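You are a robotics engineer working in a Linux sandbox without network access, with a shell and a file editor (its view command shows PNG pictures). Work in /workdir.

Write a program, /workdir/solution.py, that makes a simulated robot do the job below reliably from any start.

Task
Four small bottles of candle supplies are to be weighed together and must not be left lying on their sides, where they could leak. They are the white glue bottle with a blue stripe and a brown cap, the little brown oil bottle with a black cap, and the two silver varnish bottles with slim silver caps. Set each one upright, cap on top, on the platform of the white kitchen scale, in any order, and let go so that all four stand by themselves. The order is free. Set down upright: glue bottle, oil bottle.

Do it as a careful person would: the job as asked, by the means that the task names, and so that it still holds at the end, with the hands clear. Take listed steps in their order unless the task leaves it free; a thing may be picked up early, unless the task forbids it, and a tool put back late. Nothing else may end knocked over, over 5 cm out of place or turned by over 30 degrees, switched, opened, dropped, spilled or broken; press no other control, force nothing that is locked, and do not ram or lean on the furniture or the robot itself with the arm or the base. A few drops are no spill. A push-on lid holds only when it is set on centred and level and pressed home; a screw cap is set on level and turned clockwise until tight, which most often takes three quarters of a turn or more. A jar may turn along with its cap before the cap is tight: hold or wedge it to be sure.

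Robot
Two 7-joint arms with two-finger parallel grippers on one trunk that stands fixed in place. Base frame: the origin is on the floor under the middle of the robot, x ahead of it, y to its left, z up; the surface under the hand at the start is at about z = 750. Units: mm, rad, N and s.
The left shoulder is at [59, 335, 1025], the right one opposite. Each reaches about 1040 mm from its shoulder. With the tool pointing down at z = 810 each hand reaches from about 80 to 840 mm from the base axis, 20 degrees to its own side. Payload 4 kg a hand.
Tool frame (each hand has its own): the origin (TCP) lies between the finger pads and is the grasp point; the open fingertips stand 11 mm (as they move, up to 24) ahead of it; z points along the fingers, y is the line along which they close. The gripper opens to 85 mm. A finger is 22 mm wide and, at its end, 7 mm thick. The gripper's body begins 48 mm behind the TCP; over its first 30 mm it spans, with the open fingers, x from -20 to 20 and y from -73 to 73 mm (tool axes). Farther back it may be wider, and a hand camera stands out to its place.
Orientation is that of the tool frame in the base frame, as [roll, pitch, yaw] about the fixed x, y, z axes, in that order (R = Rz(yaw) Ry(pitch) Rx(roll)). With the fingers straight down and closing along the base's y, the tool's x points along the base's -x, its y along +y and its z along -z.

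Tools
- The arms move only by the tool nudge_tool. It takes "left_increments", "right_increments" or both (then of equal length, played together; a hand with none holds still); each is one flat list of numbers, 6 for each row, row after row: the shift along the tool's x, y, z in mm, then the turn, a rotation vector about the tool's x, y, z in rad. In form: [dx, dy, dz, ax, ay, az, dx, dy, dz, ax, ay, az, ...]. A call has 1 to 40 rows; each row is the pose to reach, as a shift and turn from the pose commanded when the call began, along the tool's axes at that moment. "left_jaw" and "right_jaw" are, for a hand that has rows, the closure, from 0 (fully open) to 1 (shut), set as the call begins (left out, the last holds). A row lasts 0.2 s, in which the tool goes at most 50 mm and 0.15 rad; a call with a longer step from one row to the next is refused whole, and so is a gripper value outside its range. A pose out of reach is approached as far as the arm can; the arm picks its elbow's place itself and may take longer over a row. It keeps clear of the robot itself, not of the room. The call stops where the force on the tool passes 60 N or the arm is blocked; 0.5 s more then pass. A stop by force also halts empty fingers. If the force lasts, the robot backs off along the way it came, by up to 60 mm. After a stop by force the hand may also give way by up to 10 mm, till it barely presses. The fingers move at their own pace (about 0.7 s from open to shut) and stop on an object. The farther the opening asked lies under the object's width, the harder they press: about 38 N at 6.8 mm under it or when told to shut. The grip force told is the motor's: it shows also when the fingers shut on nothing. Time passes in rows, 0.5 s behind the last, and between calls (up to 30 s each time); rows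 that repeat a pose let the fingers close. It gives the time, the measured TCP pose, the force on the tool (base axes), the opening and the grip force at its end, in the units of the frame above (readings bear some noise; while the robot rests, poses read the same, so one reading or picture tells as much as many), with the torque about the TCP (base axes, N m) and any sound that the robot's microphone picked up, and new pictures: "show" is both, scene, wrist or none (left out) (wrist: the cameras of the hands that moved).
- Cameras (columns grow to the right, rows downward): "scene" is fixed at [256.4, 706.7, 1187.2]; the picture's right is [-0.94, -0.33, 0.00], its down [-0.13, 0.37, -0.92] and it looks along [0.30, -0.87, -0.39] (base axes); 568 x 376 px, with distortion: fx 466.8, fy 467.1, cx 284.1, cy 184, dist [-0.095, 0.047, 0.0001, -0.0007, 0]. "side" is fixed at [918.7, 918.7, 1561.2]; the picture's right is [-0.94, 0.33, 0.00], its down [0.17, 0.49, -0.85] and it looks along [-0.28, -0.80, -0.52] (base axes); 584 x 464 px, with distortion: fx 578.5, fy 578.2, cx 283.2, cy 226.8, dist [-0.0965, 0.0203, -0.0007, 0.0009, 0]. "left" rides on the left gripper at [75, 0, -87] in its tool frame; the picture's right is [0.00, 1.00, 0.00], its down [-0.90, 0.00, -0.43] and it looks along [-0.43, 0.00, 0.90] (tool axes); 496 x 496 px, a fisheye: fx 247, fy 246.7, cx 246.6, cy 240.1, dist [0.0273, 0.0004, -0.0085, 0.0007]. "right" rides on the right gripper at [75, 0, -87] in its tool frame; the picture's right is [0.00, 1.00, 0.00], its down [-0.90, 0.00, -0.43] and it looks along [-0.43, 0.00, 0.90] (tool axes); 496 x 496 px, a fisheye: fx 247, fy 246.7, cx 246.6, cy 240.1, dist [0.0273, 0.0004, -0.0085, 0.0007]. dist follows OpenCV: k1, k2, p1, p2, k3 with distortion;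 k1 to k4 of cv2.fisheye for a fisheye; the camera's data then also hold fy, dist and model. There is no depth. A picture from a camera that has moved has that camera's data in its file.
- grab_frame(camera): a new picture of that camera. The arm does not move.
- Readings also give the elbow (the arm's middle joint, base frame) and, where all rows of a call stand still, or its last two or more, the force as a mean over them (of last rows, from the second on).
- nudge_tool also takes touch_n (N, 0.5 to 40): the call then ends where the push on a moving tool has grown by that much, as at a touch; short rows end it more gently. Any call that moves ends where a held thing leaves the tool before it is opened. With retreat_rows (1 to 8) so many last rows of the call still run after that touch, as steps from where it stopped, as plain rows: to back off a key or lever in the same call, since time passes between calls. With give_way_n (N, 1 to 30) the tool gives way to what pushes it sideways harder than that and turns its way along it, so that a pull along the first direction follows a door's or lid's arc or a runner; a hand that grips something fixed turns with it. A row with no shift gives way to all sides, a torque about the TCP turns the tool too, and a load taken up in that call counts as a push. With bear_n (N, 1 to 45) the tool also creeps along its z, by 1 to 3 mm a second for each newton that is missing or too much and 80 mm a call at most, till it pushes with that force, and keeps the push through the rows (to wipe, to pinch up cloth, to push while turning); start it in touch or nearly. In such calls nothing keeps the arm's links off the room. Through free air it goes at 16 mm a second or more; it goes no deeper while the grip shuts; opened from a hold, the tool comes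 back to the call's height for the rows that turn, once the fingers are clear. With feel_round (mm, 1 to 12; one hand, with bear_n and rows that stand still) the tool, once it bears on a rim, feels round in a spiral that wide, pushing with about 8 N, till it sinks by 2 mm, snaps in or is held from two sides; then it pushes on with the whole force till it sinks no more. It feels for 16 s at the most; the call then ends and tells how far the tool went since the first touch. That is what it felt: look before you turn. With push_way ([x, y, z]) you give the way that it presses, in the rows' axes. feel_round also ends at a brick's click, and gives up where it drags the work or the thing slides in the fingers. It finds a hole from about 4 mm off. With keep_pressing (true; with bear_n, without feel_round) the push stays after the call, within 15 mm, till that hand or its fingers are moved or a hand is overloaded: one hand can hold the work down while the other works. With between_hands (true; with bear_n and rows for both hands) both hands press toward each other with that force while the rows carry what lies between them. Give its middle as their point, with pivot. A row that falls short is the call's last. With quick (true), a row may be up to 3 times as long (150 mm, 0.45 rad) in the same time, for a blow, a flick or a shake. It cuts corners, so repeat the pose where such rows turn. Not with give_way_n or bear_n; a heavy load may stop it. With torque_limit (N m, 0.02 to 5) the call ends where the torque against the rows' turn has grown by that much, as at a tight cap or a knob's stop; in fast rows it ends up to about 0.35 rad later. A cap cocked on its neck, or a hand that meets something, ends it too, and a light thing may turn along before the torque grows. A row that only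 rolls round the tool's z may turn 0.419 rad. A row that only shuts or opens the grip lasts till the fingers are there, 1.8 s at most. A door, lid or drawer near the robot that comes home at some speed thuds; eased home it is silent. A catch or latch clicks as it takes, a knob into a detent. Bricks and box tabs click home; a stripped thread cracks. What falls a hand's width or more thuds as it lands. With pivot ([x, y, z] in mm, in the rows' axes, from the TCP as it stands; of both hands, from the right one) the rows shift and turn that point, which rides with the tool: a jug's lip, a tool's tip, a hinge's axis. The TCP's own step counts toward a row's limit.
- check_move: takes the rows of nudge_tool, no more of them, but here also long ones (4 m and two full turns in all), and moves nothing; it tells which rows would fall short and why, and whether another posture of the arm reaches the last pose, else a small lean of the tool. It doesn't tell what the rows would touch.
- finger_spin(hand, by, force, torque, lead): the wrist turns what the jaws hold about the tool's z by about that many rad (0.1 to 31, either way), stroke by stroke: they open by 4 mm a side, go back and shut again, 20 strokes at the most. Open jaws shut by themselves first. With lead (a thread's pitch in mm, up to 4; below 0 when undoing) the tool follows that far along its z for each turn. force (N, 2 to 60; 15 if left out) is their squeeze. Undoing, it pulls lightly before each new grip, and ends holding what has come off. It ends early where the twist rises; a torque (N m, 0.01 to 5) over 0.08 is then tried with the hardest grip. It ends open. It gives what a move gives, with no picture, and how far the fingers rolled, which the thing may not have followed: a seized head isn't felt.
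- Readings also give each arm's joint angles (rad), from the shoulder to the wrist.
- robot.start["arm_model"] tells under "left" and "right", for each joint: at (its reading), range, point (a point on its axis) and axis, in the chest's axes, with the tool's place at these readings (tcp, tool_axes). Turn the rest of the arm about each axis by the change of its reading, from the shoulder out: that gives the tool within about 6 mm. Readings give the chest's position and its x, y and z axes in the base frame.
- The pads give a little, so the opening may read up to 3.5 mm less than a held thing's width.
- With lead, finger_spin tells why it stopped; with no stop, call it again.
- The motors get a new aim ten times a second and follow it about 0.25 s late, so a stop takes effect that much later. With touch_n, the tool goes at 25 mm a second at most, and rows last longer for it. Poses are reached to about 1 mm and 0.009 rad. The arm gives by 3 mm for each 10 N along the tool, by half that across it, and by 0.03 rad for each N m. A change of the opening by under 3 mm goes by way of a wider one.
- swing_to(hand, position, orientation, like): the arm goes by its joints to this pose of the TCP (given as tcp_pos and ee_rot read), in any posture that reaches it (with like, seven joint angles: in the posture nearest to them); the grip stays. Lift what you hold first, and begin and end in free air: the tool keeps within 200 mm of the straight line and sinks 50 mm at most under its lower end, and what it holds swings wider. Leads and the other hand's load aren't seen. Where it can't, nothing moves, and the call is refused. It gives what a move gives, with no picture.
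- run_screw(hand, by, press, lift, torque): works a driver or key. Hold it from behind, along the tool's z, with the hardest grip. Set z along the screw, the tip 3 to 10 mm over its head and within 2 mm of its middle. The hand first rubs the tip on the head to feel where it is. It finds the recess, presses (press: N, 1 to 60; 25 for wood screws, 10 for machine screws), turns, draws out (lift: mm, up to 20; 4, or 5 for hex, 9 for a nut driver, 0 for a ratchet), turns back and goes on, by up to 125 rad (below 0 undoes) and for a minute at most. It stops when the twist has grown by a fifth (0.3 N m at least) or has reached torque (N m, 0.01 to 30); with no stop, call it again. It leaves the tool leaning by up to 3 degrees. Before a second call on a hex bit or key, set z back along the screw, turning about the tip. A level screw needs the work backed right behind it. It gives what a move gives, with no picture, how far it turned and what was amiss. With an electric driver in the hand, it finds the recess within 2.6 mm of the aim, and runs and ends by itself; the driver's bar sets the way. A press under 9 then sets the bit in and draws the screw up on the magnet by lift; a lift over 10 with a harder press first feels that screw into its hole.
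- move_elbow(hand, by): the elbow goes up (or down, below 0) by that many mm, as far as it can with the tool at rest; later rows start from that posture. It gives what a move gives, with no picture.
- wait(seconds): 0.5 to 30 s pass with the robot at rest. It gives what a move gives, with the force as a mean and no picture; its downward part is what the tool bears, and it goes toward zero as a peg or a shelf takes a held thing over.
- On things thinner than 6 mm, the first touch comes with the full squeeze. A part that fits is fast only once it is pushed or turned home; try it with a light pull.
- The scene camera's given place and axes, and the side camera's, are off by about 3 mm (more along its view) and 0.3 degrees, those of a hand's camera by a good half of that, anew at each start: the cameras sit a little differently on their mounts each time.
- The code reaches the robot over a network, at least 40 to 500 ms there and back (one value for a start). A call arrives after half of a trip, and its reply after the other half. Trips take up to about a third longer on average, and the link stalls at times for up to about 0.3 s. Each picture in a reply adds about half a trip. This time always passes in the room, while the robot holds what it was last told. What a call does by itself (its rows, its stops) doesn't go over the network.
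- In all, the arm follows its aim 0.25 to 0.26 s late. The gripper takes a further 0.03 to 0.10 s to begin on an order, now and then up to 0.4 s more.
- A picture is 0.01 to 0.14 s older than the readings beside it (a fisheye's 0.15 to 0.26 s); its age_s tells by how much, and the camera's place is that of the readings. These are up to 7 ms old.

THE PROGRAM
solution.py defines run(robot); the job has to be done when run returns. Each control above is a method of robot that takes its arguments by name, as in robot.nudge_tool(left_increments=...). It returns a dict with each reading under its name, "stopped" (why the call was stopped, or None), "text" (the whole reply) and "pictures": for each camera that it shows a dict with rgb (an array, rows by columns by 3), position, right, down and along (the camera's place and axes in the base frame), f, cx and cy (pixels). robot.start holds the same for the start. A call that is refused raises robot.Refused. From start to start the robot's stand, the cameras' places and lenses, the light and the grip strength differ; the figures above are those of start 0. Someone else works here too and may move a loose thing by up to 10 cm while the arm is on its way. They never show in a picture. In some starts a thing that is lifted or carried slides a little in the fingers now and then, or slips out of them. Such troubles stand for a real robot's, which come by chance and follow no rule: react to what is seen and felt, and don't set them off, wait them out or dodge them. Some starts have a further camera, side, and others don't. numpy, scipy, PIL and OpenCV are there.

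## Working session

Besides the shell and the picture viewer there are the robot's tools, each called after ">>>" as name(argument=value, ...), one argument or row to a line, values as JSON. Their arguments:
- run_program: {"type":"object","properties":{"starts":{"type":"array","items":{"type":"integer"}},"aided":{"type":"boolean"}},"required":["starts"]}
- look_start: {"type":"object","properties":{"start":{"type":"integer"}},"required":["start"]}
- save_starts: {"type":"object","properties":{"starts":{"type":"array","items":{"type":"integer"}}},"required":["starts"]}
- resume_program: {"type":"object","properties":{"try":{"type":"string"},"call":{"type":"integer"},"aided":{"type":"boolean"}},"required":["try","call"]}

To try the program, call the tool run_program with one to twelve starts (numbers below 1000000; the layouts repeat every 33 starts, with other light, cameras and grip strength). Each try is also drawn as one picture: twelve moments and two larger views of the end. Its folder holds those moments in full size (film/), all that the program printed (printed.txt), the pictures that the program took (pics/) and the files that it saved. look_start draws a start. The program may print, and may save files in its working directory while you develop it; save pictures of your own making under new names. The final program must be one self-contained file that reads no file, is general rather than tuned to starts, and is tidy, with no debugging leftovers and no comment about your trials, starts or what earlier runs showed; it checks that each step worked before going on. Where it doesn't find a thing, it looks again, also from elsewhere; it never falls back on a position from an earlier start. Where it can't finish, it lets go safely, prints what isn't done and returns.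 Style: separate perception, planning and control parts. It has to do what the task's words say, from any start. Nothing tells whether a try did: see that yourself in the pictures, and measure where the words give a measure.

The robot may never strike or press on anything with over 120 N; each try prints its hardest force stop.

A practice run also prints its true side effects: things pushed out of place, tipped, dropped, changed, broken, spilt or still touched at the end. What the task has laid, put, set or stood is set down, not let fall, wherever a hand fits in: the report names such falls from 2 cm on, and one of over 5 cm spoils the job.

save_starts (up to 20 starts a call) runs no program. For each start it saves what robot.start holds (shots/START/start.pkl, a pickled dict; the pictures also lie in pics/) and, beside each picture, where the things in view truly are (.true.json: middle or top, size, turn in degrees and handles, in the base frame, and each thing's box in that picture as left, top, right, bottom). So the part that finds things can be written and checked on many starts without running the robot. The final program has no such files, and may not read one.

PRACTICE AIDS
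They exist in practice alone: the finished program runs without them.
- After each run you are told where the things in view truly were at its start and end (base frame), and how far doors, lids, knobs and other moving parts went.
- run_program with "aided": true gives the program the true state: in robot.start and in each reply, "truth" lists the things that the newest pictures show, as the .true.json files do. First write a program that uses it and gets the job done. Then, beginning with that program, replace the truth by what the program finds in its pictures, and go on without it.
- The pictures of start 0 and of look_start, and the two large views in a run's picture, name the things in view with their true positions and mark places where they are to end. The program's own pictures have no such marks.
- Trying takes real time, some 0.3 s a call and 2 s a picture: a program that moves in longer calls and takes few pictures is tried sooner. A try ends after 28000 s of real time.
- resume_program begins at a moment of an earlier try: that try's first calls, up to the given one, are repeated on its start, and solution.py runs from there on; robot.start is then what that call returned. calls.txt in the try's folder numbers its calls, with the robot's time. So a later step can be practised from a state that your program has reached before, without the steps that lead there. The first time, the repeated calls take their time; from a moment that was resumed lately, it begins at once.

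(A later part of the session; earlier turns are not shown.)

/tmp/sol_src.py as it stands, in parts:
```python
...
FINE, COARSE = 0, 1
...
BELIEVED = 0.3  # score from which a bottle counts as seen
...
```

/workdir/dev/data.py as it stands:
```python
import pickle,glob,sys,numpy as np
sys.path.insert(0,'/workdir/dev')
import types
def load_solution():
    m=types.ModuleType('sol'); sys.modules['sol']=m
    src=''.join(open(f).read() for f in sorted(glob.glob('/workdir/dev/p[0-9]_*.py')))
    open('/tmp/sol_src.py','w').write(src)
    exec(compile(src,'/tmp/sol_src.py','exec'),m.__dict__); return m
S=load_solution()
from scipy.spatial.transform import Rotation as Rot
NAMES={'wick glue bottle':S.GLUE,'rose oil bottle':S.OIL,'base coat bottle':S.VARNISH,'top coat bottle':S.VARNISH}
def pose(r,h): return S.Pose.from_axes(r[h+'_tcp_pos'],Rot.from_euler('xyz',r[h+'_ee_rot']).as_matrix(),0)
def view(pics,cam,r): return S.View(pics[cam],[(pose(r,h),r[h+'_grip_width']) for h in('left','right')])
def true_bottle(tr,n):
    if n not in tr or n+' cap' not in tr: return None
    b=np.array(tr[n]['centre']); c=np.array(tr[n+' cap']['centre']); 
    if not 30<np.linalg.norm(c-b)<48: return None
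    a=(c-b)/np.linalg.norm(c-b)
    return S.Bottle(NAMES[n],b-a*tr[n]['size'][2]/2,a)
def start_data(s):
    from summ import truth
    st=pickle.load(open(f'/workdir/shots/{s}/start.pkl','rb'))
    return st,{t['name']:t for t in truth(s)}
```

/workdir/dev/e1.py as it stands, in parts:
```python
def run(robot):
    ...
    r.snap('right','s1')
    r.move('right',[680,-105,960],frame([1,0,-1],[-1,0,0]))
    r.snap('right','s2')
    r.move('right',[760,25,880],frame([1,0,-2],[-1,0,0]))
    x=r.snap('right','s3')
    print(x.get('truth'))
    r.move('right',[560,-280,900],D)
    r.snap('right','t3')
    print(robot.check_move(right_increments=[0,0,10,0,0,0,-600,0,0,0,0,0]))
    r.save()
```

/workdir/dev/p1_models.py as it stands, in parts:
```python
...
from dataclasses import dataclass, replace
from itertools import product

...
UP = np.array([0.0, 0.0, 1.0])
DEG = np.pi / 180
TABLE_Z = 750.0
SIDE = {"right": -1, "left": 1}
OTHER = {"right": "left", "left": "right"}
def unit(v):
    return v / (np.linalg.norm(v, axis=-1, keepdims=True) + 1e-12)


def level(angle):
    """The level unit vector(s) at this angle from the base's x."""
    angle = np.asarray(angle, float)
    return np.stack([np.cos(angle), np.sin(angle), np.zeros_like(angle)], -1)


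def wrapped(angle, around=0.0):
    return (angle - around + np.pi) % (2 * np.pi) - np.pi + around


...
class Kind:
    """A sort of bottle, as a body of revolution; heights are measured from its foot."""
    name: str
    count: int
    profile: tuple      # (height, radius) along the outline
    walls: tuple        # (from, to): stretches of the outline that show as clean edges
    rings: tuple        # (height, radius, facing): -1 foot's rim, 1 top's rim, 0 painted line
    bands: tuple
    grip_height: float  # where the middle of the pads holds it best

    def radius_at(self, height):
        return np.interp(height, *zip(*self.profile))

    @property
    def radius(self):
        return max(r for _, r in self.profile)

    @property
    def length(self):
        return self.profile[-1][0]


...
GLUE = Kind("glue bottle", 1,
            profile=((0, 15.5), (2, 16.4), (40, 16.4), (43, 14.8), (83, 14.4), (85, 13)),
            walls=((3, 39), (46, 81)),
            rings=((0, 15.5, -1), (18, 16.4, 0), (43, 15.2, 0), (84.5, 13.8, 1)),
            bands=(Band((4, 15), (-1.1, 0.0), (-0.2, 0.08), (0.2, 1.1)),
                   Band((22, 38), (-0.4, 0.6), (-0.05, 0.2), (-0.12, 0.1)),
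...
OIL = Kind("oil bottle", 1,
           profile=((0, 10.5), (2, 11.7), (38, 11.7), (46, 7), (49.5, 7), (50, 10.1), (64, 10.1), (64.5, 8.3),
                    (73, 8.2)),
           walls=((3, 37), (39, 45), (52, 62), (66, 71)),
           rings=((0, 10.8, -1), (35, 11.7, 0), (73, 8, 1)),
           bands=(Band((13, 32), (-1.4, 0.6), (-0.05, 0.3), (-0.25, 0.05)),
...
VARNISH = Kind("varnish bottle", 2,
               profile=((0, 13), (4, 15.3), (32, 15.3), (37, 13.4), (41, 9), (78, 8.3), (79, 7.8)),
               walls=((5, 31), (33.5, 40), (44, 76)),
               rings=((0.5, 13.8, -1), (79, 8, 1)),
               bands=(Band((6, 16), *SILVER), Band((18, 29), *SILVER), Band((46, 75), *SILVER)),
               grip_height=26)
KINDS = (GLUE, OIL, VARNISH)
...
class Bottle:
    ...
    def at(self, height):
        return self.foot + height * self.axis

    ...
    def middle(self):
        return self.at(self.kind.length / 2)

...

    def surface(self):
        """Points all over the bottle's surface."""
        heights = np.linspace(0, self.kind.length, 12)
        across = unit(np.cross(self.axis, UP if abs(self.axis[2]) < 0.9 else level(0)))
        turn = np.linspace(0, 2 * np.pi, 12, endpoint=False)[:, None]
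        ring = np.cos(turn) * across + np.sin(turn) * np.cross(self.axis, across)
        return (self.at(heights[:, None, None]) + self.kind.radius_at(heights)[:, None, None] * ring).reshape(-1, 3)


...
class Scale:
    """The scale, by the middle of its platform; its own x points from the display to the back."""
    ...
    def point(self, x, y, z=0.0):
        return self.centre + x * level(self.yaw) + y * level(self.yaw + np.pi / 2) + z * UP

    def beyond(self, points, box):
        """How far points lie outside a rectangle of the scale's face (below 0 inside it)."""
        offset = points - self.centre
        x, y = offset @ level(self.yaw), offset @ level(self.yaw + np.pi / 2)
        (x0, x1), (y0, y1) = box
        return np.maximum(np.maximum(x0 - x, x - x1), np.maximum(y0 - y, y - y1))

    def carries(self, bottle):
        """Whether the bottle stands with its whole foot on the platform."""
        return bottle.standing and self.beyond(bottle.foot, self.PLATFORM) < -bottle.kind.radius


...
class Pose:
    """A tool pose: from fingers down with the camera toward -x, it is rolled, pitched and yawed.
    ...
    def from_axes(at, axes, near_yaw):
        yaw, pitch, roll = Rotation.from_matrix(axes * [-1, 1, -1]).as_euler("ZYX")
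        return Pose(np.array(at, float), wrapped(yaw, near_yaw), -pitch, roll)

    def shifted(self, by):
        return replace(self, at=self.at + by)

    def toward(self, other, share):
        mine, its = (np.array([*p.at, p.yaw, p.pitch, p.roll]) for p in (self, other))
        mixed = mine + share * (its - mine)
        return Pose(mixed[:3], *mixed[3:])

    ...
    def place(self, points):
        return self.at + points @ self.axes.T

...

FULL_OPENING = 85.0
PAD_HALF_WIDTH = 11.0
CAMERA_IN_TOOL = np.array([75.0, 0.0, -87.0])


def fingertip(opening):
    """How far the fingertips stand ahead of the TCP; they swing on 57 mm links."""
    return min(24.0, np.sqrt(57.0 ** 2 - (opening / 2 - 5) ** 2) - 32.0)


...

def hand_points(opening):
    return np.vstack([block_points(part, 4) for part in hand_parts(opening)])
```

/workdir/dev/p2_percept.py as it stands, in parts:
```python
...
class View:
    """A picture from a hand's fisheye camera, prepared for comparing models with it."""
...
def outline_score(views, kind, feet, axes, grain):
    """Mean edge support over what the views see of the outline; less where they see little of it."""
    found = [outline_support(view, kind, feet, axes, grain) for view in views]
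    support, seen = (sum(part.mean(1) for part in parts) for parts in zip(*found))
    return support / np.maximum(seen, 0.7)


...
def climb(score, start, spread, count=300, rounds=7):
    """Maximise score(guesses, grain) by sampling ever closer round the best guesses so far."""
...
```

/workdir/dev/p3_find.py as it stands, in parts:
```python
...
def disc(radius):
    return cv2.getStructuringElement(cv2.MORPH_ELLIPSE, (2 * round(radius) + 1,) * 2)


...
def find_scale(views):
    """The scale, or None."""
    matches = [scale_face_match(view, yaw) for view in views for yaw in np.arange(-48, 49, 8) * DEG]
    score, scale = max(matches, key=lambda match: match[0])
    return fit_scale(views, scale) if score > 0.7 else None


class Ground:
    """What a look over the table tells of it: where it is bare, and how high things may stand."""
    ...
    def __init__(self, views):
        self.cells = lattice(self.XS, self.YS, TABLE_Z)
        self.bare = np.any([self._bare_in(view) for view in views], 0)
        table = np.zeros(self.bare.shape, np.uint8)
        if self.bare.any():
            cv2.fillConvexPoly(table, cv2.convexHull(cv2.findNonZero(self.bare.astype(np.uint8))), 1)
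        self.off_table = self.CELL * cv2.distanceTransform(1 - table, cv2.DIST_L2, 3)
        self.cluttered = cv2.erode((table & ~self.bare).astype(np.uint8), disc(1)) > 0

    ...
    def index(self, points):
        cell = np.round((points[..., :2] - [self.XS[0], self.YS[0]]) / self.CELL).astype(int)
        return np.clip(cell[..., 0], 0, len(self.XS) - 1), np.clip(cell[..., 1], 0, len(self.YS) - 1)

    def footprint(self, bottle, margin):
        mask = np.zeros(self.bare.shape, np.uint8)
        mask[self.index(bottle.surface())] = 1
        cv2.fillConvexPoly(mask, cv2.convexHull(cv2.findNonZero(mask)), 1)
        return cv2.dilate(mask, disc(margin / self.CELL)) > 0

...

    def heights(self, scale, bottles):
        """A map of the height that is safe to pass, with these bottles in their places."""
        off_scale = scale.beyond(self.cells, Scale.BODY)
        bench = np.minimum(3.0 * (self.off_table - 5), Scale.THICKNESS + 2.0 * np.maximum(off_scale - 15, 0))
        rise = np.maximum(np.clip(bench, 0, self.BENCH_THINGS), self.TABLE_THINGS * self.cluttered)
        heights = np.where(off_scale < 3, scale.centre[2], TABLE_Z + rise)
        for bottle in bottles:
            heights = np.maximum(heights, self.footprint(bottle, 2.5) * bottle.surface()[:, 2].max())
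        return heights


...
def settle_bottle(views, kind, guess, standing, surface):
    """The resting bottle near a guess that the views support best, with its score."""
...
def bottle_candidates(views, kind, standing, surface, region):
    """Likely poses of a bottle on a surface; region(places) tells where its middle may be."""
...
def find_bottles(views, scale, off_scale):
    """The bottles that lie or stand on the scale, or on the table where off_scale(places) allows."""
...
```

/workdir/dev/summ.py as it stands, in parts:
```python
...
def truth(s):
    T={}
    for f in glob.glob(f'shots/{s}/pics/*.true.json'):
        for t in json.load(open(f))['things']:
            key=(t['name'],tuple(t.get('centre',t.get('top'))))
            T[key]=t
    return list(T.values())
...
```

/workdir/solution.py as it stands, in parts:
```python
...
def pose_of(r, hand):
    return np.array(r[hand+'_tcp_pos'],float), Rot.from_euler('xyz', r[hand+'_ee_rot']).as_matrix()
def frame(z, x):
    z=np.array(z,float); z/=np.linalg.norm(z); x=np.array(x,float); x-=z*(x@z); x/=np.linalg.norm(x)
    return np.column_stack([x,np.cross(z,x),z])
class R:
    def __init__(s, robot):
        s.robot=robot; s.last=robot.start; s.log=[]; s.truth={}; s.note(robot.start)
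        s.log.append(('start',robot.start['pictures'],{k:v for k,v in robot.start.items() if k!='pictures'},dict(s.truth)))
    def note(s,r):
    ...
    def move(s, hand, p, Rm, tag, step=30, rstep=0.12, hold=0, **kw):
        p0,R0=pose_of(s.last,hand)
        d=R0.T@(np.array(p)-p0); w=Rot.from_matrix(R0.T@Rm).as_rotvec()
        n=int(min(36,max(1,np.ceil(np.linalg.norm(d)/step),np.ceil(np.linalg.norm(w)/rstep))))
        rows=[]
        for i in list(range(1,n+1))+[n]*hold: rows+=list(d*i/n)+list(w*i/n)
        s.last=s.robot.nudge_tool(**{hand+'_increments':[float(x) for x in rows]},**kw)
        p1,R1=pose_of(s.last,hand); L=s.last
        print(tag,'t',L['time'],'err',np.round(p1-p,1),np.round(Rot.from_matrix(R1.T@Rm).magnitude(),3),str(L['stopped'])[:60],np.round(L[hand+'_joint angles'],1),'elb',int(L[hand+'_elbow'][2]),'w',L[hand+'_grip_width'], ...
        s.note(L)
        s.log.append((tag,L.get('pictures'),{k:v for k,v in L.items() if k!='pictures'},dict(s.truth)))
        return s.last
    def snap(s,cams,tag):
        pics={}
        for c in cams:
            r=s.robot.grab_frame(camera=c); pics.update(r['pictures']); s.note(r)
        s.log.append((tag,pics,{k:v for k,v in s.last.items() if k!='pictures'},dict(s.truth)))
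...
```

```bash
cd /workdir/dev; sed -i 's/return fit_scale(views, scale) if score > 0.7 else None/return fit_scale(views, scale) if score > 0.75 else None/' p3_find.py
python - <<'E'
s=open('p3_find.py').read()
a=s.index('    def footprint'); b=s.index('    def heights')
s=s[:a]+'''    def footprint(self, points, margin):
        mask = np.zeros(self.bare.shape, np.uint8)
        mask[self.index(points)] = 1
        cv2.fillConvexPoly(mask, cv2.convexHull(cv2.findNonZero(mask)), 1)
        return cv2.dilate(mask, disc(margin / self.CELL)) > 0

    def explain(self, bottle):
        """Take a bottle that has been found, and the table that it hid, out of the clutter."""
        eye = min(self.eyes, key=lambda eye: np.linalg.norm(eye - bottle.middle))
        rays = bottle.surface() - eye
        self.cluttered &= ~self.footprint(eye + rays * (TABLE_Z - eye[2]) / rays[:, 2:], 7.5)

'''+s[b:]
s=s.replace('''        self.bare = np.any(''','''        self.eyes = [view.position for view in views]
        self.bare = np.any(''')
s=s.replace('''            heights = np.maximum(heights, self.footprint(bottle, 2.5) * bottle.surface()[:, 2].max())
''','''            points = bottle.surface()
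            heights = np.maximum(heights, self.footprint(points, 5.0) * points[:, 2].max())
''')
s+='''

def find_held(views, pose, expected):
    """How the bottle sits in the hand, in the tool's frame; it slides and turns between the pads."""
    kind, pads = expected.kind, np.array([0.0, 0.0, 12.0])

    def in_tool(guesses):
        height, across, aside, lean = guesses.T[..., None]
        axes = lean_axis(lean[:, 0])
        return pads - height * axes + across * lean_axis(lean[:, 0] + np.pi / 2) + aside * [0, 1, 0], axes

    from_foot = pads - expected.foot
    usual = np.array([from_foot @ expected.axis, -from_foot @ lean_axis(expected.lean + np.pi / 2), 0, expected.lean])

    def score(guesses, grain):
        feet, axes = in_tool(guesses)
        change = (((guesses - usual) / [35, 15, 6, 35 * DEG]) ** 2).sum(1)
        return outline_score(views, kind, pose.place(feet), axes @ pose.axes.T, grain) - 0.1 * change / (1 + change / 2)

    guesses = np.array(list(product(np.arange(8, kind.length, 4), np.arange(-12, 13, 4), [0],
                                    expected.lean + np.arange(-48, 49, 6) * DEG)))
    starts = [usual, guesses[np.argsort(-score(guesses, COARSE))[:12]]]
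    best, support = max((climb(score, start, [3, 2, 1.5, 4 * DEG]) for start in starts), key=lambda fit: fit[1])
    feet, axes = in_tool(best[None])
    return Bottle(kind, feet[0], axes[0], support)
'''
open('p3_find.py','w').write(s)
s=open('p1_models.py').read()
s=s.replace('''def wrapped(angle''','''def lean_axis(lean):
    """The way a held bottle points in the tool's frame; at a lean above 0 its cap is toward the wrist."""
    return -level(lean)[..., [0, 2, 1]]


def wrapped(angle''')
s=s.replace('''    def surface(self):''','''    @property
    def lean(self):
        """Of a bottle given in the tool's frame."""
        return np.arctan2(-self.axis[2], -self.axis[0])

    def surface(self):''')
s=s.replace('''def hand_points(opening):
''','''@lru_cache(maxsize=None)
def hand_points(opening):
''').replace('from itertools import product','from functools import lru_cache\nfrom itertools import islice, product')
s=s.replace('''FULL_OPENING = 85.0
''','''SHOULDER = np.array([59.0, 335.0, 1025.0])  # the left one
UPPER_ARM, FOREARM, WRIST_TO_TCP = 420.8, 314.4, 309.5
FULL_OPENING = 85.0
''')
open('p1_models.py','w').write(s)
E
cat > p4_plan.py <<'E'


# ======================================================================================
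# Planning
# ======================================================================================

# Places for the feet on the platform, the back row first; the last ones serve if others are taken.
SLOTS = ((25, -42), (25, 42), (-35, -42), (-35, 42), (25, 0), (-35, 0), (-5, -45), (-5, 45), (-5, 0),
         (45, -45), (45, 45), (45, 0), (-45, -47), (-45, 47), (-45, 0))
SLOT_SPACING = 45.0
STAGE = (-205.0, 0.0, 20.0)  # before the scale: where a carried bottle is looked at
GATE = (-100.0, 0.0, 15.0)   # the way onto the platform leads over the display, wide of the button


def shoulder(hand):
    return SHOULDER * [1, SIDE[hand], 1]


def bearing(hand, point):
    offset = point - shoulder(hand)
    return np.arctan2(offset[1], offset[0])


def reachable(hand, pose):
    """Whether the arm, with its elbow up, takes this pose clear of its joints' limits."""
    wrist = pose.place(np.array([0, 0, -WRIST_TO_TCP]))
    span = np.linalg.norm(wrist - shoulder(hand))
    if not 250 < span < UPPER_ARM + FOREARM - 13:
        return False
    out = unit(wrist - shoulder(hand))
    bend = np.arccos((FOREARM ** 2 + span ** 2 - UPPER_ARM ** 2) / (2 * FOREARM * span))
    forearm = np.cos(bend) * out - np.sin(bend) * unit(UP - out[2] * out)
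    twist = SIDE[hand] * (pose.yaw - bearing(hand, wrist))
    return np.arccos(forearm @ pose.axes[:, 2]) < 1.95 and 8 * DEG < twist < 345 * DEG


def camera_pose(position, yaw, pitch):
    pose = Pose(np.array(position, float), yaw, pitch)
    return pose.shifted(-pose.axes @ CAMERA_IN_TOOL)


def table_look(hand, variant=0):
    x, y, z, yaw = ((520, 190, 1050, 0), (450, 330, 1060, 25), (600, 140, 1080, 0))[variant % 3]
    return camera_pose([x, SIDE[hand] * y, z], SIDE[hand] * yaw * DEG, 0.0)


def scale_look(hand, scale):
    position = scale.point(-185, SIDE[hand] * 140, 235)
    return camera_pose(position, bearing(hand, position) + SIDE[hand] * 15 * DEG, 20 * DEG)


def watch_pose(hand, scale):
    """The free hand looks across the platform from the side, with its camera on top."""
    return camera_pose(scale.point(-150, SIDE[hand] * 210, 220), scale.yaw + SIDE[hand] * 120 * DEG, -60 * DEG)


def standby_pose(hand, scale):
    return watch_pose(hand, scale).shifted([-40, SIDE[hand] * 120, 150])


def grip_of(kind, lean, shift):
    """A bottle in the tool's frame, gripped at this lean with the fingertips just above its table."""
    over_table = 3.0 + fingertip(0) * np.cos(lean) + PAD_HALF_WIDTH * abs(np.sin(lean))
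    height = kind.grip_height + shift + 17 * np.sin(lean)
    return Bottle(kind, (kind.radius - over_table) * lean_axis(lean + np.pi / 2) - height * lean_axis(lean),
                  lean_axis(lean))


def pose_for(held, foot, yaw, standing):
    """The tool pose in which the held bottle stands on this foot, or lies with its cap toward yaw."""
    pose = Pose(np.array(foot, float), yaw, standing * np.pi / 2 - held.lean)
    return pose.shifted(-pose.axes @ held.foot)


def lying_pose(hand, held, foot, heading):
    return pose_for(held, foot, wrapped(heading, bearing(hand, foot) + SIDE[hand] * np.pi), False)


def standing_poses(hand, held, foot):
    return [pose_for(held, foot, bearing(hand, foot) + SIDE[hand] * turn * DEG, True) for turn in (10, 25, 40, 60)]


def release_opening(kind):
    return 2 * kind.radius + 20


def between(start, goal, step, turn_step):
    """Evenly spaced poses after start, up to the goal."""
    distance, turn = start.gap(goal)
    count = int(np.ceil(max(distance / step, turn / turn_step, 1)))
    return [start.toward(goal, (i + 1) / count) for i in range(count)]


@dataclass
class Grasp:
    hand: str
    pose: Pose
    held: Bottle
    opening: float
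    put: Pose       # where the hand takes the bottle: on the platform, or else to lie better on the table
    to_scale: bool

    @property
    def look(self):
        """From here the hand's camera has the whole bottle in view."""
        return self.pose.shifted(50 * UP - 45 * self.pose.axes[:, 2])


class Planner:
    """Plans for one bottle among the things round it."""

    def __init__(self, ground, scale, others):
        self.ground, self.scale, self.others = ground, scale, others
        self.heights = ground.heights(scale, others)

    def intrusion(self, points):
        """How deep points reach into what is there (below 0: how far they clear it)."""
        return (self.heights[self.ground.index(points)] - points[:, 2]).max()

    def hand_intrusion(self, pose, opening):
        return self.intrusion(pose.place(hand_points(round(opening))))

    def route(self, start, goals, opening, margin, held=None):
        """A way through the goals that rises wherever the hand or its load would not clear things."""
        poses = [start]
        for goal in goals:
            poses += between(poses[-1], goal, 12.0, 0.06)
        body = np.vstack([hand_points(round(opening))] + ([held.surface()] if held else []))
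        needed = np.array([max(0.0, self.intrusion(pose.place(body)) + margin) for pose in poses])
        apart = abs(np.subtract.outer(*[np.arange(len(poses))] * 2))
        lifts = (needed - 6.0 * np.maximum(apart - 2, 0)).max(1)
        raised = [pose.shifted(lift * UP) for pose, lift in zip(poses, lifts)]
        return raised[:-1:2] + raised[-1:]

    def over_scale(self, put, held, place):
        """The pose turned like put, with the bottle's foot at a place given in the scale's axes."""
        return put.shifted(self.scale.point(*place) - put.carry(held).foot)

    def put_on_scale(self, hand, held):
        """The pose that stands the bottle on the first free slot that the hand fits at, or None."""
        for slot in SLOTS:
            foot = self.scale.point(*slot)
            if any(np.linalg.norm((other.middle - foot)[:2]) < SLOT_SPACING for other in self.others):
                continue
            for pose in standing_poses(hand, held, foot):
                if (reachable(hand, pose) and self.intrusion(pose.carry(held).surface()) < 1
                        and self.hand_intrusion(pose, release_opening(held.kind)) < -4):
                    return pose
        return None

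    def put_on_table(self, hand, held, near):
        """The pose that lays or stands the bottle on a free spot, handy for a new grip, or None."""
        free = (self.heights == TABLE_Z) & (self.ground.off_table == 0)
        room = self.ground.CELL * cv2.distanceTransform(free.astype(np.uint8), cv2.DIST_L2, 3)
        spots = self.ground.cells[::8, ::8][room[::8, ::8] > 58]
        for spot in spots[np.argsort(np.linalg.norm(spots - near, axis=1))]:
            headings = SIDE[hand] * np.array([90, 135]) * DEG
            feet = spot + held.kind.radius * UP - held.kind.length / 2 * level(headings)
            poses = [lying_pose(hand, held, foot, heading) for foot, heading in zip(feet, headings)]
            for pose in poses + standing_poses(hand, held, spot):
                if reachable(hand, pose) and self.hand_intrusion(pose, release_opening(held.kind)) < 6:
                    return pose
        return None

    def grasps(self, bottle):
        """Ways to take the bottle, the best first. A lean near 45 degrees suits both pick and put."""
        options = []
        for hand, lean, shift, gap in product(SIDE, range(-45, 56, 5), (0, 7, -7), (13, 7)):
            held, opening = grip_of(bottle.kind, lean * DEG, shift), 2 * (bottle.kind.radius + gap)
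            if bottle.standing:
                poses = standing_poses(hand, held, bottle.foot) if lean >= 30 else []
            else:
                poses = [lying_pose(hand, held, bottle.foot, np.arctan2(bottle.axis[1], bottle.axis[0]))]
            for pose in poses:
                if reachable(hand, pose):
                    crowding = max(self.hand_intrusion(pose, opening), self.hand_intrusion(pose, 2 * bottle.kind.radius), 0)
                    cost = (10 * crowding + (abs(lean - 45) if lean >= 30 else 100 + abs(lean))
                            + 2 * abs(shift) + 3 * (13 - gap) + 30 * (hand != self.worker(bottle)))
                    options.append((cost, Grasp(hand, pose, held, opening, None, lean >= 30)))
        for _, grasp in sorted(options, key=lambda option: option[0]):
            if not reachable(grasp.hand, grasp.look):
                continue
            if grasp.to_scale:
                grasp.put = self.put_on_scale(grasp.hand, grasp.held)
            else:
                grasp.put = self.put_on_table(grasp.hand, grasp.held, bottle.middle)
            if grasp.put:
                yield grasp

    @staticmethod
    def worker(bottle):
        """The hand on the side that the cap points to, which has the shorter turn to make."""
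        return "left" if (bottle.middle + 600 * bottle.axis)[1] > 0 else "right"
E
cat > p5_control.py <<'E'


# ======================================================================================
# Control
# ======================================================================================

class Trouble(Exception):
    """A step didn't work out."""


class Arms:
    """Moves the hands through poses in the base frame and keeps their newest readings."""
    ROWS_PER_CALL = 24  # keeps a call's whole turn under half a revolution
    TURN_STEP = 0.125

    def __init__(self, robot):
        self.robot = robot
        self.pose, self.opening = {}, {}
        self.jaw = dict.fromkeys(SIDE, 0.0)
        self._note(robot.start, dict.fromkeys(SIDE, 0.0))

    def _note(self, reply, yaws):
        for hand in SIDE:
            axes = Rotation.from_euler("xyz", reply[f"{hand}_ee_rot"]).as_matrix()
            self.pose[hand] = Pose.from_axes(reply[f"{hand}_tcp_pos"], axes, yaws[hand])
            self.opening[hand] = float(np.clip(reply[f"{hand}_grip_width"], 0, FULL_OPENING))

    def _rows(self, hand, poses):
        now = self.pose[hand]
        rows = [[*(pose.at - now.at) @ now.axes, *Rotation.from_matrix(now.axes.T @ pose.axes).as_rotvec()]
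                for pose in poses]
        return {f"{hand}_increments": [float(number) for row in rows for number in row]}

    def _nudge(self, hand, poses, **options):
        yaws = {side: pose.yaw for side, pose in self.pose.items()} | {hand: poses[len(poses) // 2].yaw}
        try:
            reply = self.robot.nudge_tool(**self._rows(hand, poses), **{f"{hand}_jaw": self.jaw[hand]}, **options)
        except self.robot.Refused as refusal:
            raise Trouble(f"a move was refused: {refusal}") from refusal
        self._note(reply, yaws)
        return reply["stopped"]

    def _follow(self, hand, path, step, **options):
        """Run along the path; returns why the robot stopped, or None at its end."""
        poses = [self.pose[hand]]
        for goal in path:
            poses += between(poses[-1], goal, step, self.TURN_STEP)
        for first in range(1, len(poses), self.ROWS_PER_CALL):
            stopped = self._nudge(hand, poses[first:first + self.ROWS_PER_CALL], **options)
            if stopped:
                return stopped
        distance, turn = self.pose[hand].gap(path[-1])
        if distance > 6 or turn > 0.08:
            raise Trouble(f"the {hand} hand fell short by {distance:.0f} mm and {turn:.2f} rad")
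        return None

    def move(self, hand, path, step=40.0):
        stopped = self._follow(hand, path, step)
        if stopped:
            raise Trouble(f"the {hand} hand was {stopped}")

    def feel(self, hand, path, force, step):
        """Go slowly along the path until the hand meets something; returns whether it did."""
        return self._follow(hand, path, step, touch_n=force) is not None

    def aim_fingers(self, hand, opening):
        """The fingers go to this opening as the hand's next move begins."""
        self.jaw[hand] = float(1 - opening / FULL_OPENING)

    def set_fingers(self, hand, opening):
        self.aim_fingers(hand, opening)
        self._nudge(hand, [self.pose[hand]] * 4)

    def holds(self, hand):
        return self.jaw[hand] == 1 and self.opening[hand] > 8

    def can_follow(self, hand, path):
        try:
            return f"{hand} hand would fall short" not in self.robot.check_move(**self._rows(hand, path))
        except self.robot.Refused:
            return False

    def look(self, hand):
        picture = self.robot.grab_frame(camera=hand)["pictures"][hand]
        return View(picture, [(self.pose[side], self.opening[side]) for side in SIDE])
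E
cat > p6_task.py <<'E'


# ======================================================================================
# The task
# ======================================================================================

class Job:
    ROUNDS = 12
    UPRIGHT = 4 * DEG     # a tilt that needs no correcting
    SELF_RIGHTING = 12 * DEG  # a tilt from which a bottle settles on its foot

    def __init__(self, robot):
        self.arms = Arms(robot)
        self.scale = self.ground = None
        self.bottles = []     # all that are known, but for the one being moved
        self.held = None      # that one, in the tool's frame
        self.tried = []       # where grasps have been begun

    def run(self):
        for _ in range(self.ROUNDS):
            try:
                self.survey()
                waiting = [bottle for bottle in self.bottles if not self.scale.carries(bottle)]
                if not self.missing():
                    break
                waiting.sort(key=lambda bottle: (self.scale.beyond(bottle.middle, Scale.BODY) > 0, bottle.middle[1]))
                if not sum(self.transfer(bottle) for bottle in waiting):
                    break
            except Trouble as trouble:
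                print(f"Looking again, since {trouble}.")
                self.let_go()
        self.withdraw()
        missing = self.missing()
        print(f"Not done: no {', no '.join(missing)} was seen standing on the scale." if missing
              else "All four bottles stand on the scale.")

    def missing(self):
        """The names of the bottles that don't stand on the platform yet."""
        done = [bottle.kind for bottle in self.bottles if self.scale.carries(bottle)]
        return [kind.name for kind in KINDS for _ in range(kind.count - done.count(kind))]

    def planner(self):
        return Planner(self.ground, self.scale, self.bottles)

    def travel(self, hand, goal):
        """Take an empty hand to a pose, over whatever is known to be in the way."""
        start = self.arms.pose[hand]
        if start.gap(goal) > (3, 0.0) or start.gap(goal)[1] > 0.03:
            way = self.planner().route(start, [goal], FULL_OPENING, 25.0) if self.scale else []
            self.arms.move(hand, way + [goal])

    # ---- looking ----

    def look_with_both(self, pose_of):
        for hand in sorted(SIDE, key=lambda hand: -SIDE[hand] * (pose_of(hand).at - self.arms.pose[hand].at)[1]):
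            self.arms.aim_fingers(hand, FULL_OPENING)
            self.travel(hand, pose_of(hand))
        return [self.arms.look(hand) for hand in SIDE]

    def survey(self):
        """Find the scale and the bottles; while any is amiss, look from other places and farther."""
        table_views, scale_views, scale = [], [], None
        for variant in range(3):
            table_views += self.look_with_both(lambda hand: table_look(hand, variant))
            scale = scale or find_scale(table_views[-2:]) or (self.scale if variant else None)
            if not scale:
                continue
            self.scale, self.ground = scale, Ground(table_views)
            if not scale_views:
                scale_views = self.look_with_both(lambda hand: scale_look(hand, scale))
                self.scale = scale = find_scale(scale_views) or scale
            beyond_table = (15.0, 120.0, 300.0)[variant]
            self.bottles = find_bottles(table_views + scale_views, scale,
                                        lambda places: self.ground.off_table[self.ground.index(places)] < beyond_table)
            for bottle in self.bottles:
                self.ground.explain(bottle)
            if len(self.bottles) == sum(kind.count for kind in KINDS):
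                return
        if not scale:
            raise Trouble("the scale wasn't found")

    def look_closely(self, hand, bottle):
        """The bottle as the hand above it sees it now."""
        surface = self.scale.centre[2] if self.scale.beyond(bottle.middle, Scale.BODY) < 0 else TABLE_Z
        found = bottle_candidates([self.arms.look(hand)], bottle.kind, bottle.standing, surface,
                                  lambda places: np.linalg.norm((places - bottle.middle)[..., :2], axis=-1) < 45)
        best = max(found, key=lambda other: other.score, default=None)
        if not best or np.linalg.norm(best.middle - bottle.middle) > 12 or best.axis @ bottle.axis < 0.97:
            raise Trouble(f"the {bottle.kind.name} isn't where it was")
        return best

    def look_at_held(self, hand):
        """Bring the bottle's place in the hand up to date; returns the free hand's view."""
        if not self.arms.holds(hand):
            raise Trouble(f"the {self.held.kind.name} has left the fingers")
        views = [self.arms.look(OTHER[hand]), self.arms.look(hand)]
        held = find_held(views, self.arms.pose[hand], self.held)
        if held.score < 0.2:
            raise Trouble(f"the {held.kind.name} can't be made out in the hand")
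        self.held = held
        return views[0]

    # ---- moving a bottle ----

    def transfer(self, bottle):
        """Stand one bottle on the scale, or lay it handier; returns whether there was a way to take it."""
        grasp = self.choose_grasp(bottle)
        if not grasp:
            print(f"No way to take the {bottle.kind.name} as it lies.")
            return False
        hand = grasp.hand
        self.travel(OTHER[hand], standby_pose(OTHER[hand], self.scale))
        self.pick(grasp, bottle)
        if grasp.to_scale:
            self.carry(hand, [self.planner().over_scale(grasp.put, self.held, STAGE)])
            self.stand_on_scale(hand)
        else:
            self.set_on_table(hand, grasp.put)
        return True

    def choose_grasp(self, bottle):
        """The best grasp that the robot confirms it reaches; another one where some have failed."""
        others = [other for other in self.bottles if other is not bottle]
        failed = sum(np.linalg.norm(bottle.middle - place) < 12 for place in self.tried)
        grasps = list(islice(Planner(self.ground, self.scale, others).grasps(bottle), 40))
        skip = min(5 * failed, len(grasps) // 2)
        for grasp in grasps[skip:]:
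            way = [self.arms.pose[grasp.hand]]
            for goal in (grasp.look, grasp.pose, grasp.put.shifted(20 * UP), grasp.put):
                way += between(way[-1], goal, 150.0, 0.5)
            if self.arms.can_follow(grasp.hand, way[1:]):
                return grasp
        return None

    def pick(self, grasp, bottle):
        hand, arms = grasp.hand, self.arms
        arms.aim_fingers(hand, FULL_OPENING)
        self.travel(hand, grasp.look)
        seen = self.look_closely(hand, bottle)
        turn = 0.0 if bottle.standing else np.cross(bottle.axis, seen.axis)[2]
        pose = pose_for(grasp.held, seen.foot, grasp.pose.yaw + turn, bottle.standing)
        approach = -45 * pose.axes[:, 2] if bottle.standing else 35 * UP
        self.tried.append(bottle.middle)
        arms.aim_fingers(hand, grasp.opening)
        if arms.feel(hand, [pose.shifted(approach), pose], 6.0, 8.0) and arms.pose[hand].gap(pose)[0] > 4:
            raise Trouble(f"the fingers met something on their way to the {bottle.kind.name}")
        arms.set_fingers(hand, 0.0)
        if abs(arms.opening[hand] - 2 * bottle.kind.radius) > 5:
            arms.set_fingers(hand, grasp.opening)
            raise Trouble(f"the fingers didn't close on the {bottle.kind.name}")
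        self.bottles = [other for other in self.bottles if other is not bottle]
        self.held = grasp.held
        arms.move(hand, [pose.shifted(22 * UP)], 12.0)

    def carry(self, hand, goals):
        """Take the held bottle through the goals, low over what lies between."""
        if self.arms.holds(hand):
            way = self.planner().route(self.arms.pose[hand], goals, self.arms.opening[hand], 8.0, self.held)
            self.arms.move(hand, way, 30.0)
        if not self.arms.holds(hand):
            raise Trouble(f"the {self.held.kind.name} has left the fingers")

    def lower(self, hand, put):
        """Go down past the pose until the bottle meets what is under it."""
        if not self.arms.feel(hand, [put.shifted(-15 * UP)], 3.0, 2.0):
            raise Trouble(f"nothing took the {self.held.kind.name}'s weight")

    def release(self, hand, away):
        """Open the fingers and draw them away; returns the bottle as it was left."""
        left = self.arms.pose[hand].carry(self.held)
        self.arms.set_fingers(hand, release_opening(self.held.kind))
        self.held = None
        self.arms.move(hand, [self.arms.pose[hand].shifted(away)], 15.0)
        return left

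    def stand_on_scale(self, hand):
        arms, watcher = self.arms, OTHER[hand]
        self.travel(watcher, watch_pose(watcher, self.scale))
        scale = find_scale([self.look_at_held(hand)])
        if scale and np.linalg.norm(scale.centre - self.scale.centre) > 12:
            raise Trouble("the scale has been moved")
        for attempt in range(4):
            planner = self.planner()
            put = planner.put_on_scale(hand, self.held)
            if not put:
                raise Trouble(f"the {self.held.kind.name} sits too far askew in the hand")
            way = [arms.pose[hand].shifted(8 * UP)] if attempt else [planner.over_scale(put, self.held, GATE)]
            self.carry(hand, way + [put.shifted(12 * UP)])
            self.lower(hand, put)
            self.look_at_held(hand)
            bottle = arms.pose[hand].carry(self.held)
            is_down = abs(bottle.foot[2] - self.scale.centre[2]) < 8 and self.scale.carries(bottle)
            if is_down and bottle.tilt < (self.UPRIGHT if attempt < 2 else self.SELF_RIGHTING):
                break
        else:
            raise Trouble(f"the {self.held.kind.name} doesn't come down upright")
        left = self.release(hand, -80 * arms.pose[hand].axes[:, 2])
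        stood = settle_bottle([arms.look(watcher)], left.kind, [*left.foot[:2], 0], True, self.scale.centre[2])
        self.bottles.append(stood)
        if stood.score < BELIEVED or not self.scale.carries(stood):
            raise Trouble(f"the {left.kind.name} isn't seen standing")

    def set_on_table(self, hand, put):
        self.carry(hand, [put.shifted(15 * UP)])
        self.lower(hand, put)
        standing = put.carry(self.held).standing
        self.bottles.append(self.release(hand, -80 * put.axes[:, 2] if standing else 60 * UP))

    # ---- getting out of trouble ----

    def let_go(self):
        """Put down what a hand still holds, and lift the hands off the work."""
        for hand in SIDE:
            for step in (self.put_back, self.drop_gently, self.rise):
                try:
                    step(hand)
                except Trouble as trouble:
                    print(f"While letting go, {trouble}.")
        self.held = None

    def put_back(self, hand):
        if self.arms.holds(hand):
            put = self.planner().put_on_table(hand, self.held, self.scale.point(*STAGE))
            if put:
                self.set_on_table(hand, put)

    def drop_gently(self, hand):
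        if self.arms.holds(hand):
            self.arms.feel(hand, [self.arms.pose[hand].shifted(-150 * UP)], 3.0, 4.0)
            self.arms.set_fingers(hand, release_opening(self.held.kind))

    def rise(self, hand):
        pose = self.arms.pose[hand]
        if pose.at[2] < TABLE_Z + 130:
            self.arms.move(hand, [pose.shifted(70 * UP - 40 * pose.axes[:, 2])], 15.0)

    def withdraw(self):
        for hand in SIDE:
            try:
                self.travel(hand, table_look(hand))
            except Trouble as trouble:
                print(f"While drawing back, {trouble}.")


def run(robot):
    Job(robot).run()
E
cat > tail.py <<'E'


# ---- dev tail ----
import pickle as _pickle, time as _time, traceback as _tb
_run = run
_NAMES={'wick glue bottle':GLUE,'rose oil bottle':OIL,'base coat bottle':VARNISH,'top coat bottle':VARNISH}
class _Proxy:
    def __init__(s,robot):
        s._r=robot; s.Refused=robot.Refused; s.start=robot.start; s.log=[]; s.truth={}; s.fresh=set(); s.last=robot.start; s.n=0; s._note(robot.start)
    def _note(s,r):
        for t in r.get('truth',[]):
            if 'bottle' in t['name'] or 'pan' in t['name']: s.truth[t['name']]=t
    def __getattr__(s,name):
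        f=getattr(s._r,name)
        def call(**kw):
            r=f(**kw); s.n+=1; s._note(r)
            if name=='nudge_tool':
                s.last=r
                if r['stopped'] and 'changed by as much' not in r['stopped']: print('   STOP',s.n,r['stopped'][:150])
            if name=='check_move' and any('short' in k for k in r): print('   CHECK',s.n,r['text'][:260].replace('\n',' '))
            if name=='grab_frame': s.log.append((s.n,_tb.extract_stack()[-3].name,r['pictures'],{k:v for k,v in s.last.items() if k not in('pictures','truth')},{t['name']:t for t in r.get('truth',[])},dict(s.truth),s.job.held and (s.job.held.kind.name,s.job.held.foot,s.job.held.axis)))
            return r
        return call
    def true(s,b):
        out=[]
        for n,k in _NAMES.items():
            if k is b.kind and n in s.truth and n+' cap' in s.truth:
                c=np.array(s.truth[n]['centre']); a=unit(np.array(s.truth[n+' cap']['centre'])-c)
                out.append(Bottle(k,c-a*s.truth[n]['size'][2]/2,a,s.truth[n]['tilt']))
        return min(out,key=lambda t:np.linalg.norm(t.middle-b.middle)) if out else None
    def show(s,tag,b):
        t=s.true(b); e='' if t is None else 'err %s %.1f true tilt %s'%(np.round(b.foot-t.foot).astype(int),np.degrees(np.arccos(np.clip(b.axis@t.axis,-1,1))),t.score)
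        print('  %d %s %s %.2f %s tilt %.0f'%(s.n,tag,b.kind.name[:4],b.score,np.round(b.foot).astype(int),b.tilt/DEG),e)
def _instrument(p):
    def wrap(name,after):
        f=getattr(Job,name)
        def g(self,*a,**k):
            r=f(self,*a,**k); after(self,r,*a); return r
        setattr(Job,name,g)
    def survey(j,r):
        print('  %d survey t=%.0f scale'%(p.n,p.last['time']),np.round(j.scale.centre),round(j.scale.yaw/DEG,1),[(b.kind.name[0],round(b.score,2),'S' if b.standing else 'L',*map(int,b.middle[:2])) for b in j.bottles])
    wrap('survey',survey)
    wrap('look_closely',lambda j,r,h,b:p.show('close',r))
    wrap('look_at_held',lambda j,r,h:p.show('held w%.1f'%j.arms.opening[h],j.arms.pose[h].carry(j.held)))
    wrap('stand_on_scale',lambda j,r,h:p.show('stood',j.bottles[-1]))
    wrap('choose_grasp',lambda j,g,b:g and print('  %d grasp'%p.n,b.kind.name[:4],g.hand,'lean %.0f yaw %.0f open %.0f put yaw %.0f'%(g.held.lean/DEG,g.pose.yaw/DEG,g.opening,g.put.yaw/DEG),g.to_scale))
def _before(job,p): pass
def run(robot):
    p=_Proxy(robot)
    if not hasattr(Job,'_plain'): Job._plain=dict(Job.__dict__)
    for k,v in Job._plain.items():
        if callable(v) and not k.startswith('__'): setattr(Job,k,v)
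    _instrument(p)
    try:
        p.job=Job(p); _before(p.job,p); p.job.run()
    except Exception: _tb.print_exc(file=__import__('sys').stdout)
    print('time',p.last['time'],'calls',p.n,'pics',len(p.log))
    _pickle.dump(p.log,open('log.pkl','wb'))
    print('END'+' '*3000)
E
cat > build.sh <<'E'
#!/bin/bash
cd /workdir/dev; cat p[0-9]_*.py "$@" > ../solution.py; python -c "import ast;ast.parse(open('/workdir/solution.py').read())" && wc -l ../solution.py
E
chmod +x build.sh; ./build.sh tail.py
cat > t7.py <<'E'
from data import *
import glob,time
np.set_printoptions(precision=1,suppress=True,linewidth=200)
for f in sorted(glob.glob('/workdir/runs/006*/log.pkl'))[:3]:
    L=pickle.load(open(f,'rb'))
    for t,pics,r,tr in L:
        if t=='survey': break
    vs=[view(pics,c,r) for c in ('left','right')]
    sc=S.find_scale(vs); g=S.Ground(vs); print(sc.centre)
    bs=[true_bottle(tr,n) for n in NAMES]
    for b in bs: g.explain(b)
    bs.sort(key=lambda b:b.middle[1]); rest=list(bs)
    for h in S.SIDE: print([S.reachable(h,p) for p in (S.table_look(h,0),S.table_look(h,1),S.table_look(h,2),S.scale_look(h,sc),S.watch_pose(h,sc),S.standby_pose(h,sc))],S.scale_look(h,sc).at,S.watch_pose(h,sc).at)
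    for b in bs:
        rest=[o for o in rest if o is not b]
        t0=time.time(); P=S.Planner(g,sc,rest); gs=list(S.islice(P.grasps(b),40)); G=gs[0]
        way=P.route(G.pose.shifted(22*S.UP),[P.over_scale(G.put,G.held,S.STAGE)],30,8,G.held)
        print(b.kind.name,len(gs),G.hand,round(G.held.lean/S.DEG),G.opening,G.pose.at,round(G.put.yaw/S.DEG),G.put.carry(G.held).foot-sc.centre,round(time.time()-t0,1),[int(p.carry(G.held).surface()[:,2].min()-750) for p in way])
        way=P.route(way[-1],[P.over_scale(G.put,G.held,S.GATE),G.put.shifted(12*S.UP)],30,8,G.held)
        print('     ',[int(p.carry(G.held).surface()[:,2].min()-750) for p in way])
        rest.append(G.put.carry(G.held))
E
python t7.py
```

```text
1210 ../solution.py
[843.2 -23.9 768. ]
[np.True_, np.True_, np.True_, np.True_, np.True_, np.True_] [ 759.8 -164.3  946.9] [ 713.8 -202.3  879.5]
[np.True_, np.True_, np.True_, np.True_, np.True_, np.True_] [756.8 105.2 946.9] [710.5 152.1 879.5]
glue bottle 40 right 30 58.8 [ 617.4 -336.4  778.9] 8 [ 25.4 -41.8   0. ] 0.1 [35, 34, 32, 30, 29, 16, 15, 15, 16, 17, 19, 21, 24, 27, 31, 35, 38]
      [38, 36, 35, 34, 33, 32, 32, 31, 31, 30, 30]
varnish bottle 40 right 45 56.6 [ 548.  -175.5  776.9] 14 [24.6 42.2  0. ] 0.1 [21, 20, 19, 18, 18, 17, 17, 18, 22, 23, 23, 21, 19, 20, 22, 24, 26, 29, 31, 34, 38]
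      [38, 36, 35, 34, 33, 32, 32, 31, 31, 30, 30]
oil bottle 40 right 45 49.4 [551.9 -21.9 778.7] 10 [-34.6 -42.3   0. ] 0.1 [22, 21, 20, 19, 18, 17, 17, 16, 16, 17, 17, 18, 20, 21, 23, 26, 28, 31, 34, 38]
      [38, 36, 35, 34, 33, 32, 31, 30, 30]
varnish bottle 40 right 45 56.6 [550.  143.5 776.9] 15 [-35.4  41.7   0. ] 0.1 [21, 20, 19, 18, 18, 17, 22, 22, 23, 28, 28, 24, 19, 20, 21, 23, 25, 27, 30, 33, 36, 38]
      [38, 36, 35, 34, 33, 32, 31, 30, 30]
[844.1  22.9 768. ]
[np.True_, np.True_, np.True_, np.True_, np.True_, np.True_] [ 758.1 -107.   946.9] [ 711.9 -153.5  879.5]
[np.True_, np.True_, np.True_, np.True_, np.True_, np.True_] [760.2 162.6 946.9] [714.1 201.  879.5]
glue bottle 40 right 35 58.8 [ 618.3 -287.3  778.6] 11 [ 24.7 -42.2   0. ] 0.1 [26, 25, 23, 22, 21, 15, 14, 15, 16, 17, 19, 21, 24, 27, 31, 35, 38]
      [38, 36, 35, 34, 33, 32, 32, 31, 31, 30, 30]
varnish bottle 40 right 45 56.6 [ 548.  -125.5  776.9] 1 [25.3 41.8  0. ] 0.1 [21, 20, 19, 18, 18, 17, 17, 27, 27, 28, 24, 18, 20, 21, 23, 26, 28, 31, 34, 38]
      [38, 36, 35, 34, 33, 32, 32, 31, 31, 30, 30]
oil bottle 40 right 45 49.4 [551.9  27.1 778.7] 13 [-35.3 -41.8   0. ] 0.1 [22, 21, 20, 19, 18, 17, 17, 16, 16, 17, 17, 18, 19, 21, 23, 25, 27, 30, 33, 36, 38]
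      [38, 36, 35, 34, 33, 32, 31, 30, 30]
varnish bottle 40 right 45 56.6 [550.  193.5 776.9] 18 [-34.7  42.2   0. ] 0.1 [21, 20, 19, 18, 18, 17, 17, 16, 16, 17, 17, 18, 19, 20, 21, 23, 25, 27, 30, 33, 36, 38]
      [38, 36, 35, 34, 33, 32, 31, 30, 30]
[793.3  22.4 768. ]
[np.True_, np.True_, np.True_, np.True_, np.True_, np.True_] [ 707.1 -104.8  946.9] [ 661.2 -154.1  879.5]
[np.True_, np.True_, np.True_, np.True_, np.True_, np.True_] [709.2 159.4 946.9] [663.2 200.4 879.5]
glue bottle 40 right 40 58.8 [ 569.2 -288.2  778.1] 13 [ 24.8 -42.1   0. ] 0.1 [34, 34, 32, 31, 24, 16, 14, 15, 15, 16, 18, 20, 23, 26, 29, 33, 38]
      [38, 36, 35, 34, 33, 32, 32, 31, 31, 30, 30]
varnish bottle 40 right 35 56.6 [ 498.  -123.3  778.2] 3 [25.2 41.9  0. ] 0.1 [21, 20, 19, 18, 18, 17, 17, 27, 28, 28, 29, 19, 20, 22, 24, 26, 28, 39, 52, 56]
      [56, 50, 45, 40, 35, 32, 32, 31, 31, 30, 30]
oil bottle 40 right 45 37.4 [502.8  21.2 778.7] 14 [-35.2 -41.8   0. ] 0.1 [22, 21, 20, 19, 17, 16, 16, 15, 15, 15, 16, 17, 18, 19, 21, 23, 26, 29, 32, 36, 38]
      [38, 36, 35, 34, 33, 32, 31, 30, 30]
varnish bottle 40 right 45 56.6 [500.  193.5 776.9] 20 [-34.8  42.2   0. ] 0.1 [21, 20, 19, 18, 18, 17, 18, 22, 22, 28, 28, 29, 19, 19, 21, 23, 24, 27, 29, 32, 34, 38]
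      [38, 36, 35, 34, 33, 32, 31, 30, 30]
```

```bash
cd /workdir/dev; python - <<'E'
s=open('p4_plan.py').read()
s=s.replace('''    @property
    def look(self):
        """From here the hand's camera has the whole bottle in view."""
        return self.pose.shifted(50 * UP - 45 * self.pose.axes[:, 2])
''','''    @property
    def look(self):
        """From here the hand's camera has the whole bottle in view."""
        pose = camera_pose(self.pose.carry(self.held).middle, self.pose.yaw, np.clip(self.pose.pitch, -25 * DEG, 25 * DEG))
        return pose.shifted(-200 * pose.axes @ CAMERA_AXIS)
''')
s=s.replace('''    def put_on_scale(self, hand, held):''','''    def put_on_scale(self, hand, held, clearance):''')
s=s.replace('release_opening(held.kind)) < -4)','release_opening(held.kind)) < -clearance)')
s=s.replace('grasp.put = self.put_on_scale(grasp.hand, grasp.held)','grasp.put = self.put_on_scale(grasp.hand, grasp.held, 8.0)')
open('p4_plan.py','w').write(s)
s=open('p6_task.py').read()
s=s.replace('planner.put_on_scale(hand, self.held)','planner.put_on_scale(hand, self.held, 3.0)')
open('p6_task.py','w').write(s)
s=open('p1_models.py').read()
s=s.replace('''CAMERA_IN_TOOL = np.array([75.0, 0.0, -87.0])
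''','''CAMERA_IN_TOOL, CAMERA_AXIS = np.array([75.0, 0.0, -87.0]), np.array([-0.43, 0.0, 0.90])
''')
open('p1_models.py','w').write(s)
s=open('p3_find.py').read()
s=s.replace('''        heights = np.where(off_scale < 3, scale.centre[2], TABLE_Z + rise)
''','''        near_button = np.linalg.norm((self.cells - scale.point(*Scale.BUTTON))[..., :2], axis=-1) < 20
        heights = np.where(off_scale < 3, scale.centre[2] + 4.0 * near_button, TABLE_Z + rise)
''')
open('p3_find.py','w').write(s)
E
./build.sh tail.py; python t7.py | cut -c1-100 | grep -v '^ '
```

```text
1212 ../solution.py
[843.2 -23.9 768. ]
[np.True_, np.True_, np.True_, np.True_, np.True_, np.True_] [ 759.8 -164.3  946.9] [ 713.8 -202.3  
[np.True_, np.True_, np.True_, np.True_, np.True_, np.True_] [756.8 105.2 946.9] [710.5 152.1 879.5]
glue bottle 40 right 40 58.8 [ 619.2 -338.2  778.1] 8 [ 25.4 -41.8   0. ] 0.2 [35, 34, 32, 30, 29, 1
varnish bottle 40 right 45 56.6 [ 548.  -175.5  776.9] 14 [24.6 42.2  0. ] 0.3 [21, 20, 19, 18, 18, 
oil bottle 40 right 45 49.4 [551.9 -21.9 778.7] 10 [-34.6 -42.3   0. ] 0.3 [22, 21, 20, 19, 18, 17, 
varnish bottle 40 right 45 56.6 [550.  143.5 776.9] 15 [-35.4  41.7   0. ] 0.2 [21, 20, 19, 18, 18, 
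[844.1  22.9 768. ]
[np.True_, np.True_, np.True_, np.True_, np.True_, np.True_] [ 758.1 -107.   946.9] [ 711.9 -153.5  
[np.True_, np.True_, np.True_, np.True_, np.True_, np.True_] [760.2 162.6 946.9] [714.1 201.  879.5]
glue bottle 40 right 40 58.8 [ 619.2 -288.2  778.1] 11 [ 24.7 -42.2   0. ] 0.2 [25, 24, 26, 25, 24, 
varnish bottle 40 right 45 56.6 [ 548.  -125.5  776.9] 1 [25.3 41.8  0. ] 0.4 [21, 20, 19, 18, 18, 1
oil bottle 40 right 45 49.4 [551.9  27.1 778.7] 13 [-35.3 -41.8   0. ] 0.3 [22, 21, 20, 19, 18, 17, 
varnish bottle 40 right 45 56.6 [550.  193.5 776.9] 18 [-34.7  42.2   0. ] 0.2 [21, 20, 19, 18, 18, 
[793.3  22.4 768. ]
[np.True_, np.True_, np.True_, np.True_, np.True_, np.True_] [ 707.1 -104.8  946.9] [ 661.2 -154.1  
[np.True_, np.True_, np.True_, np.True_, np.True_, np.True_] [709.2 159.4 946.9] [663.2 200.4 879.5]
glue bottle 40 right 40 58.8 [ 569.2 -288.2  778.1] 13 [ 24.8 -42.1   0. ] 0.2 [34, 34, 32, 31, 24, 
varnish bottle 40 right 35 56.6 [ 498.  -123.3  778.2] 3 [25.2 41.9  0. ] 0.3 [21, 20, 19, 18, 18, 1
oil bottle 40 right 45 37.4 [502.8  21.2 778.7] 14 [-35.2 -41.8   0. ] 0.3 [22, 21, 20, 19, 17, 16, 
varnish bottle 40 right 45 56.6 [500.  193.5 776.9] 20 [-34.8  42.2   0. ] 0.6 [21, 20, 19, 18, 18, 
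```

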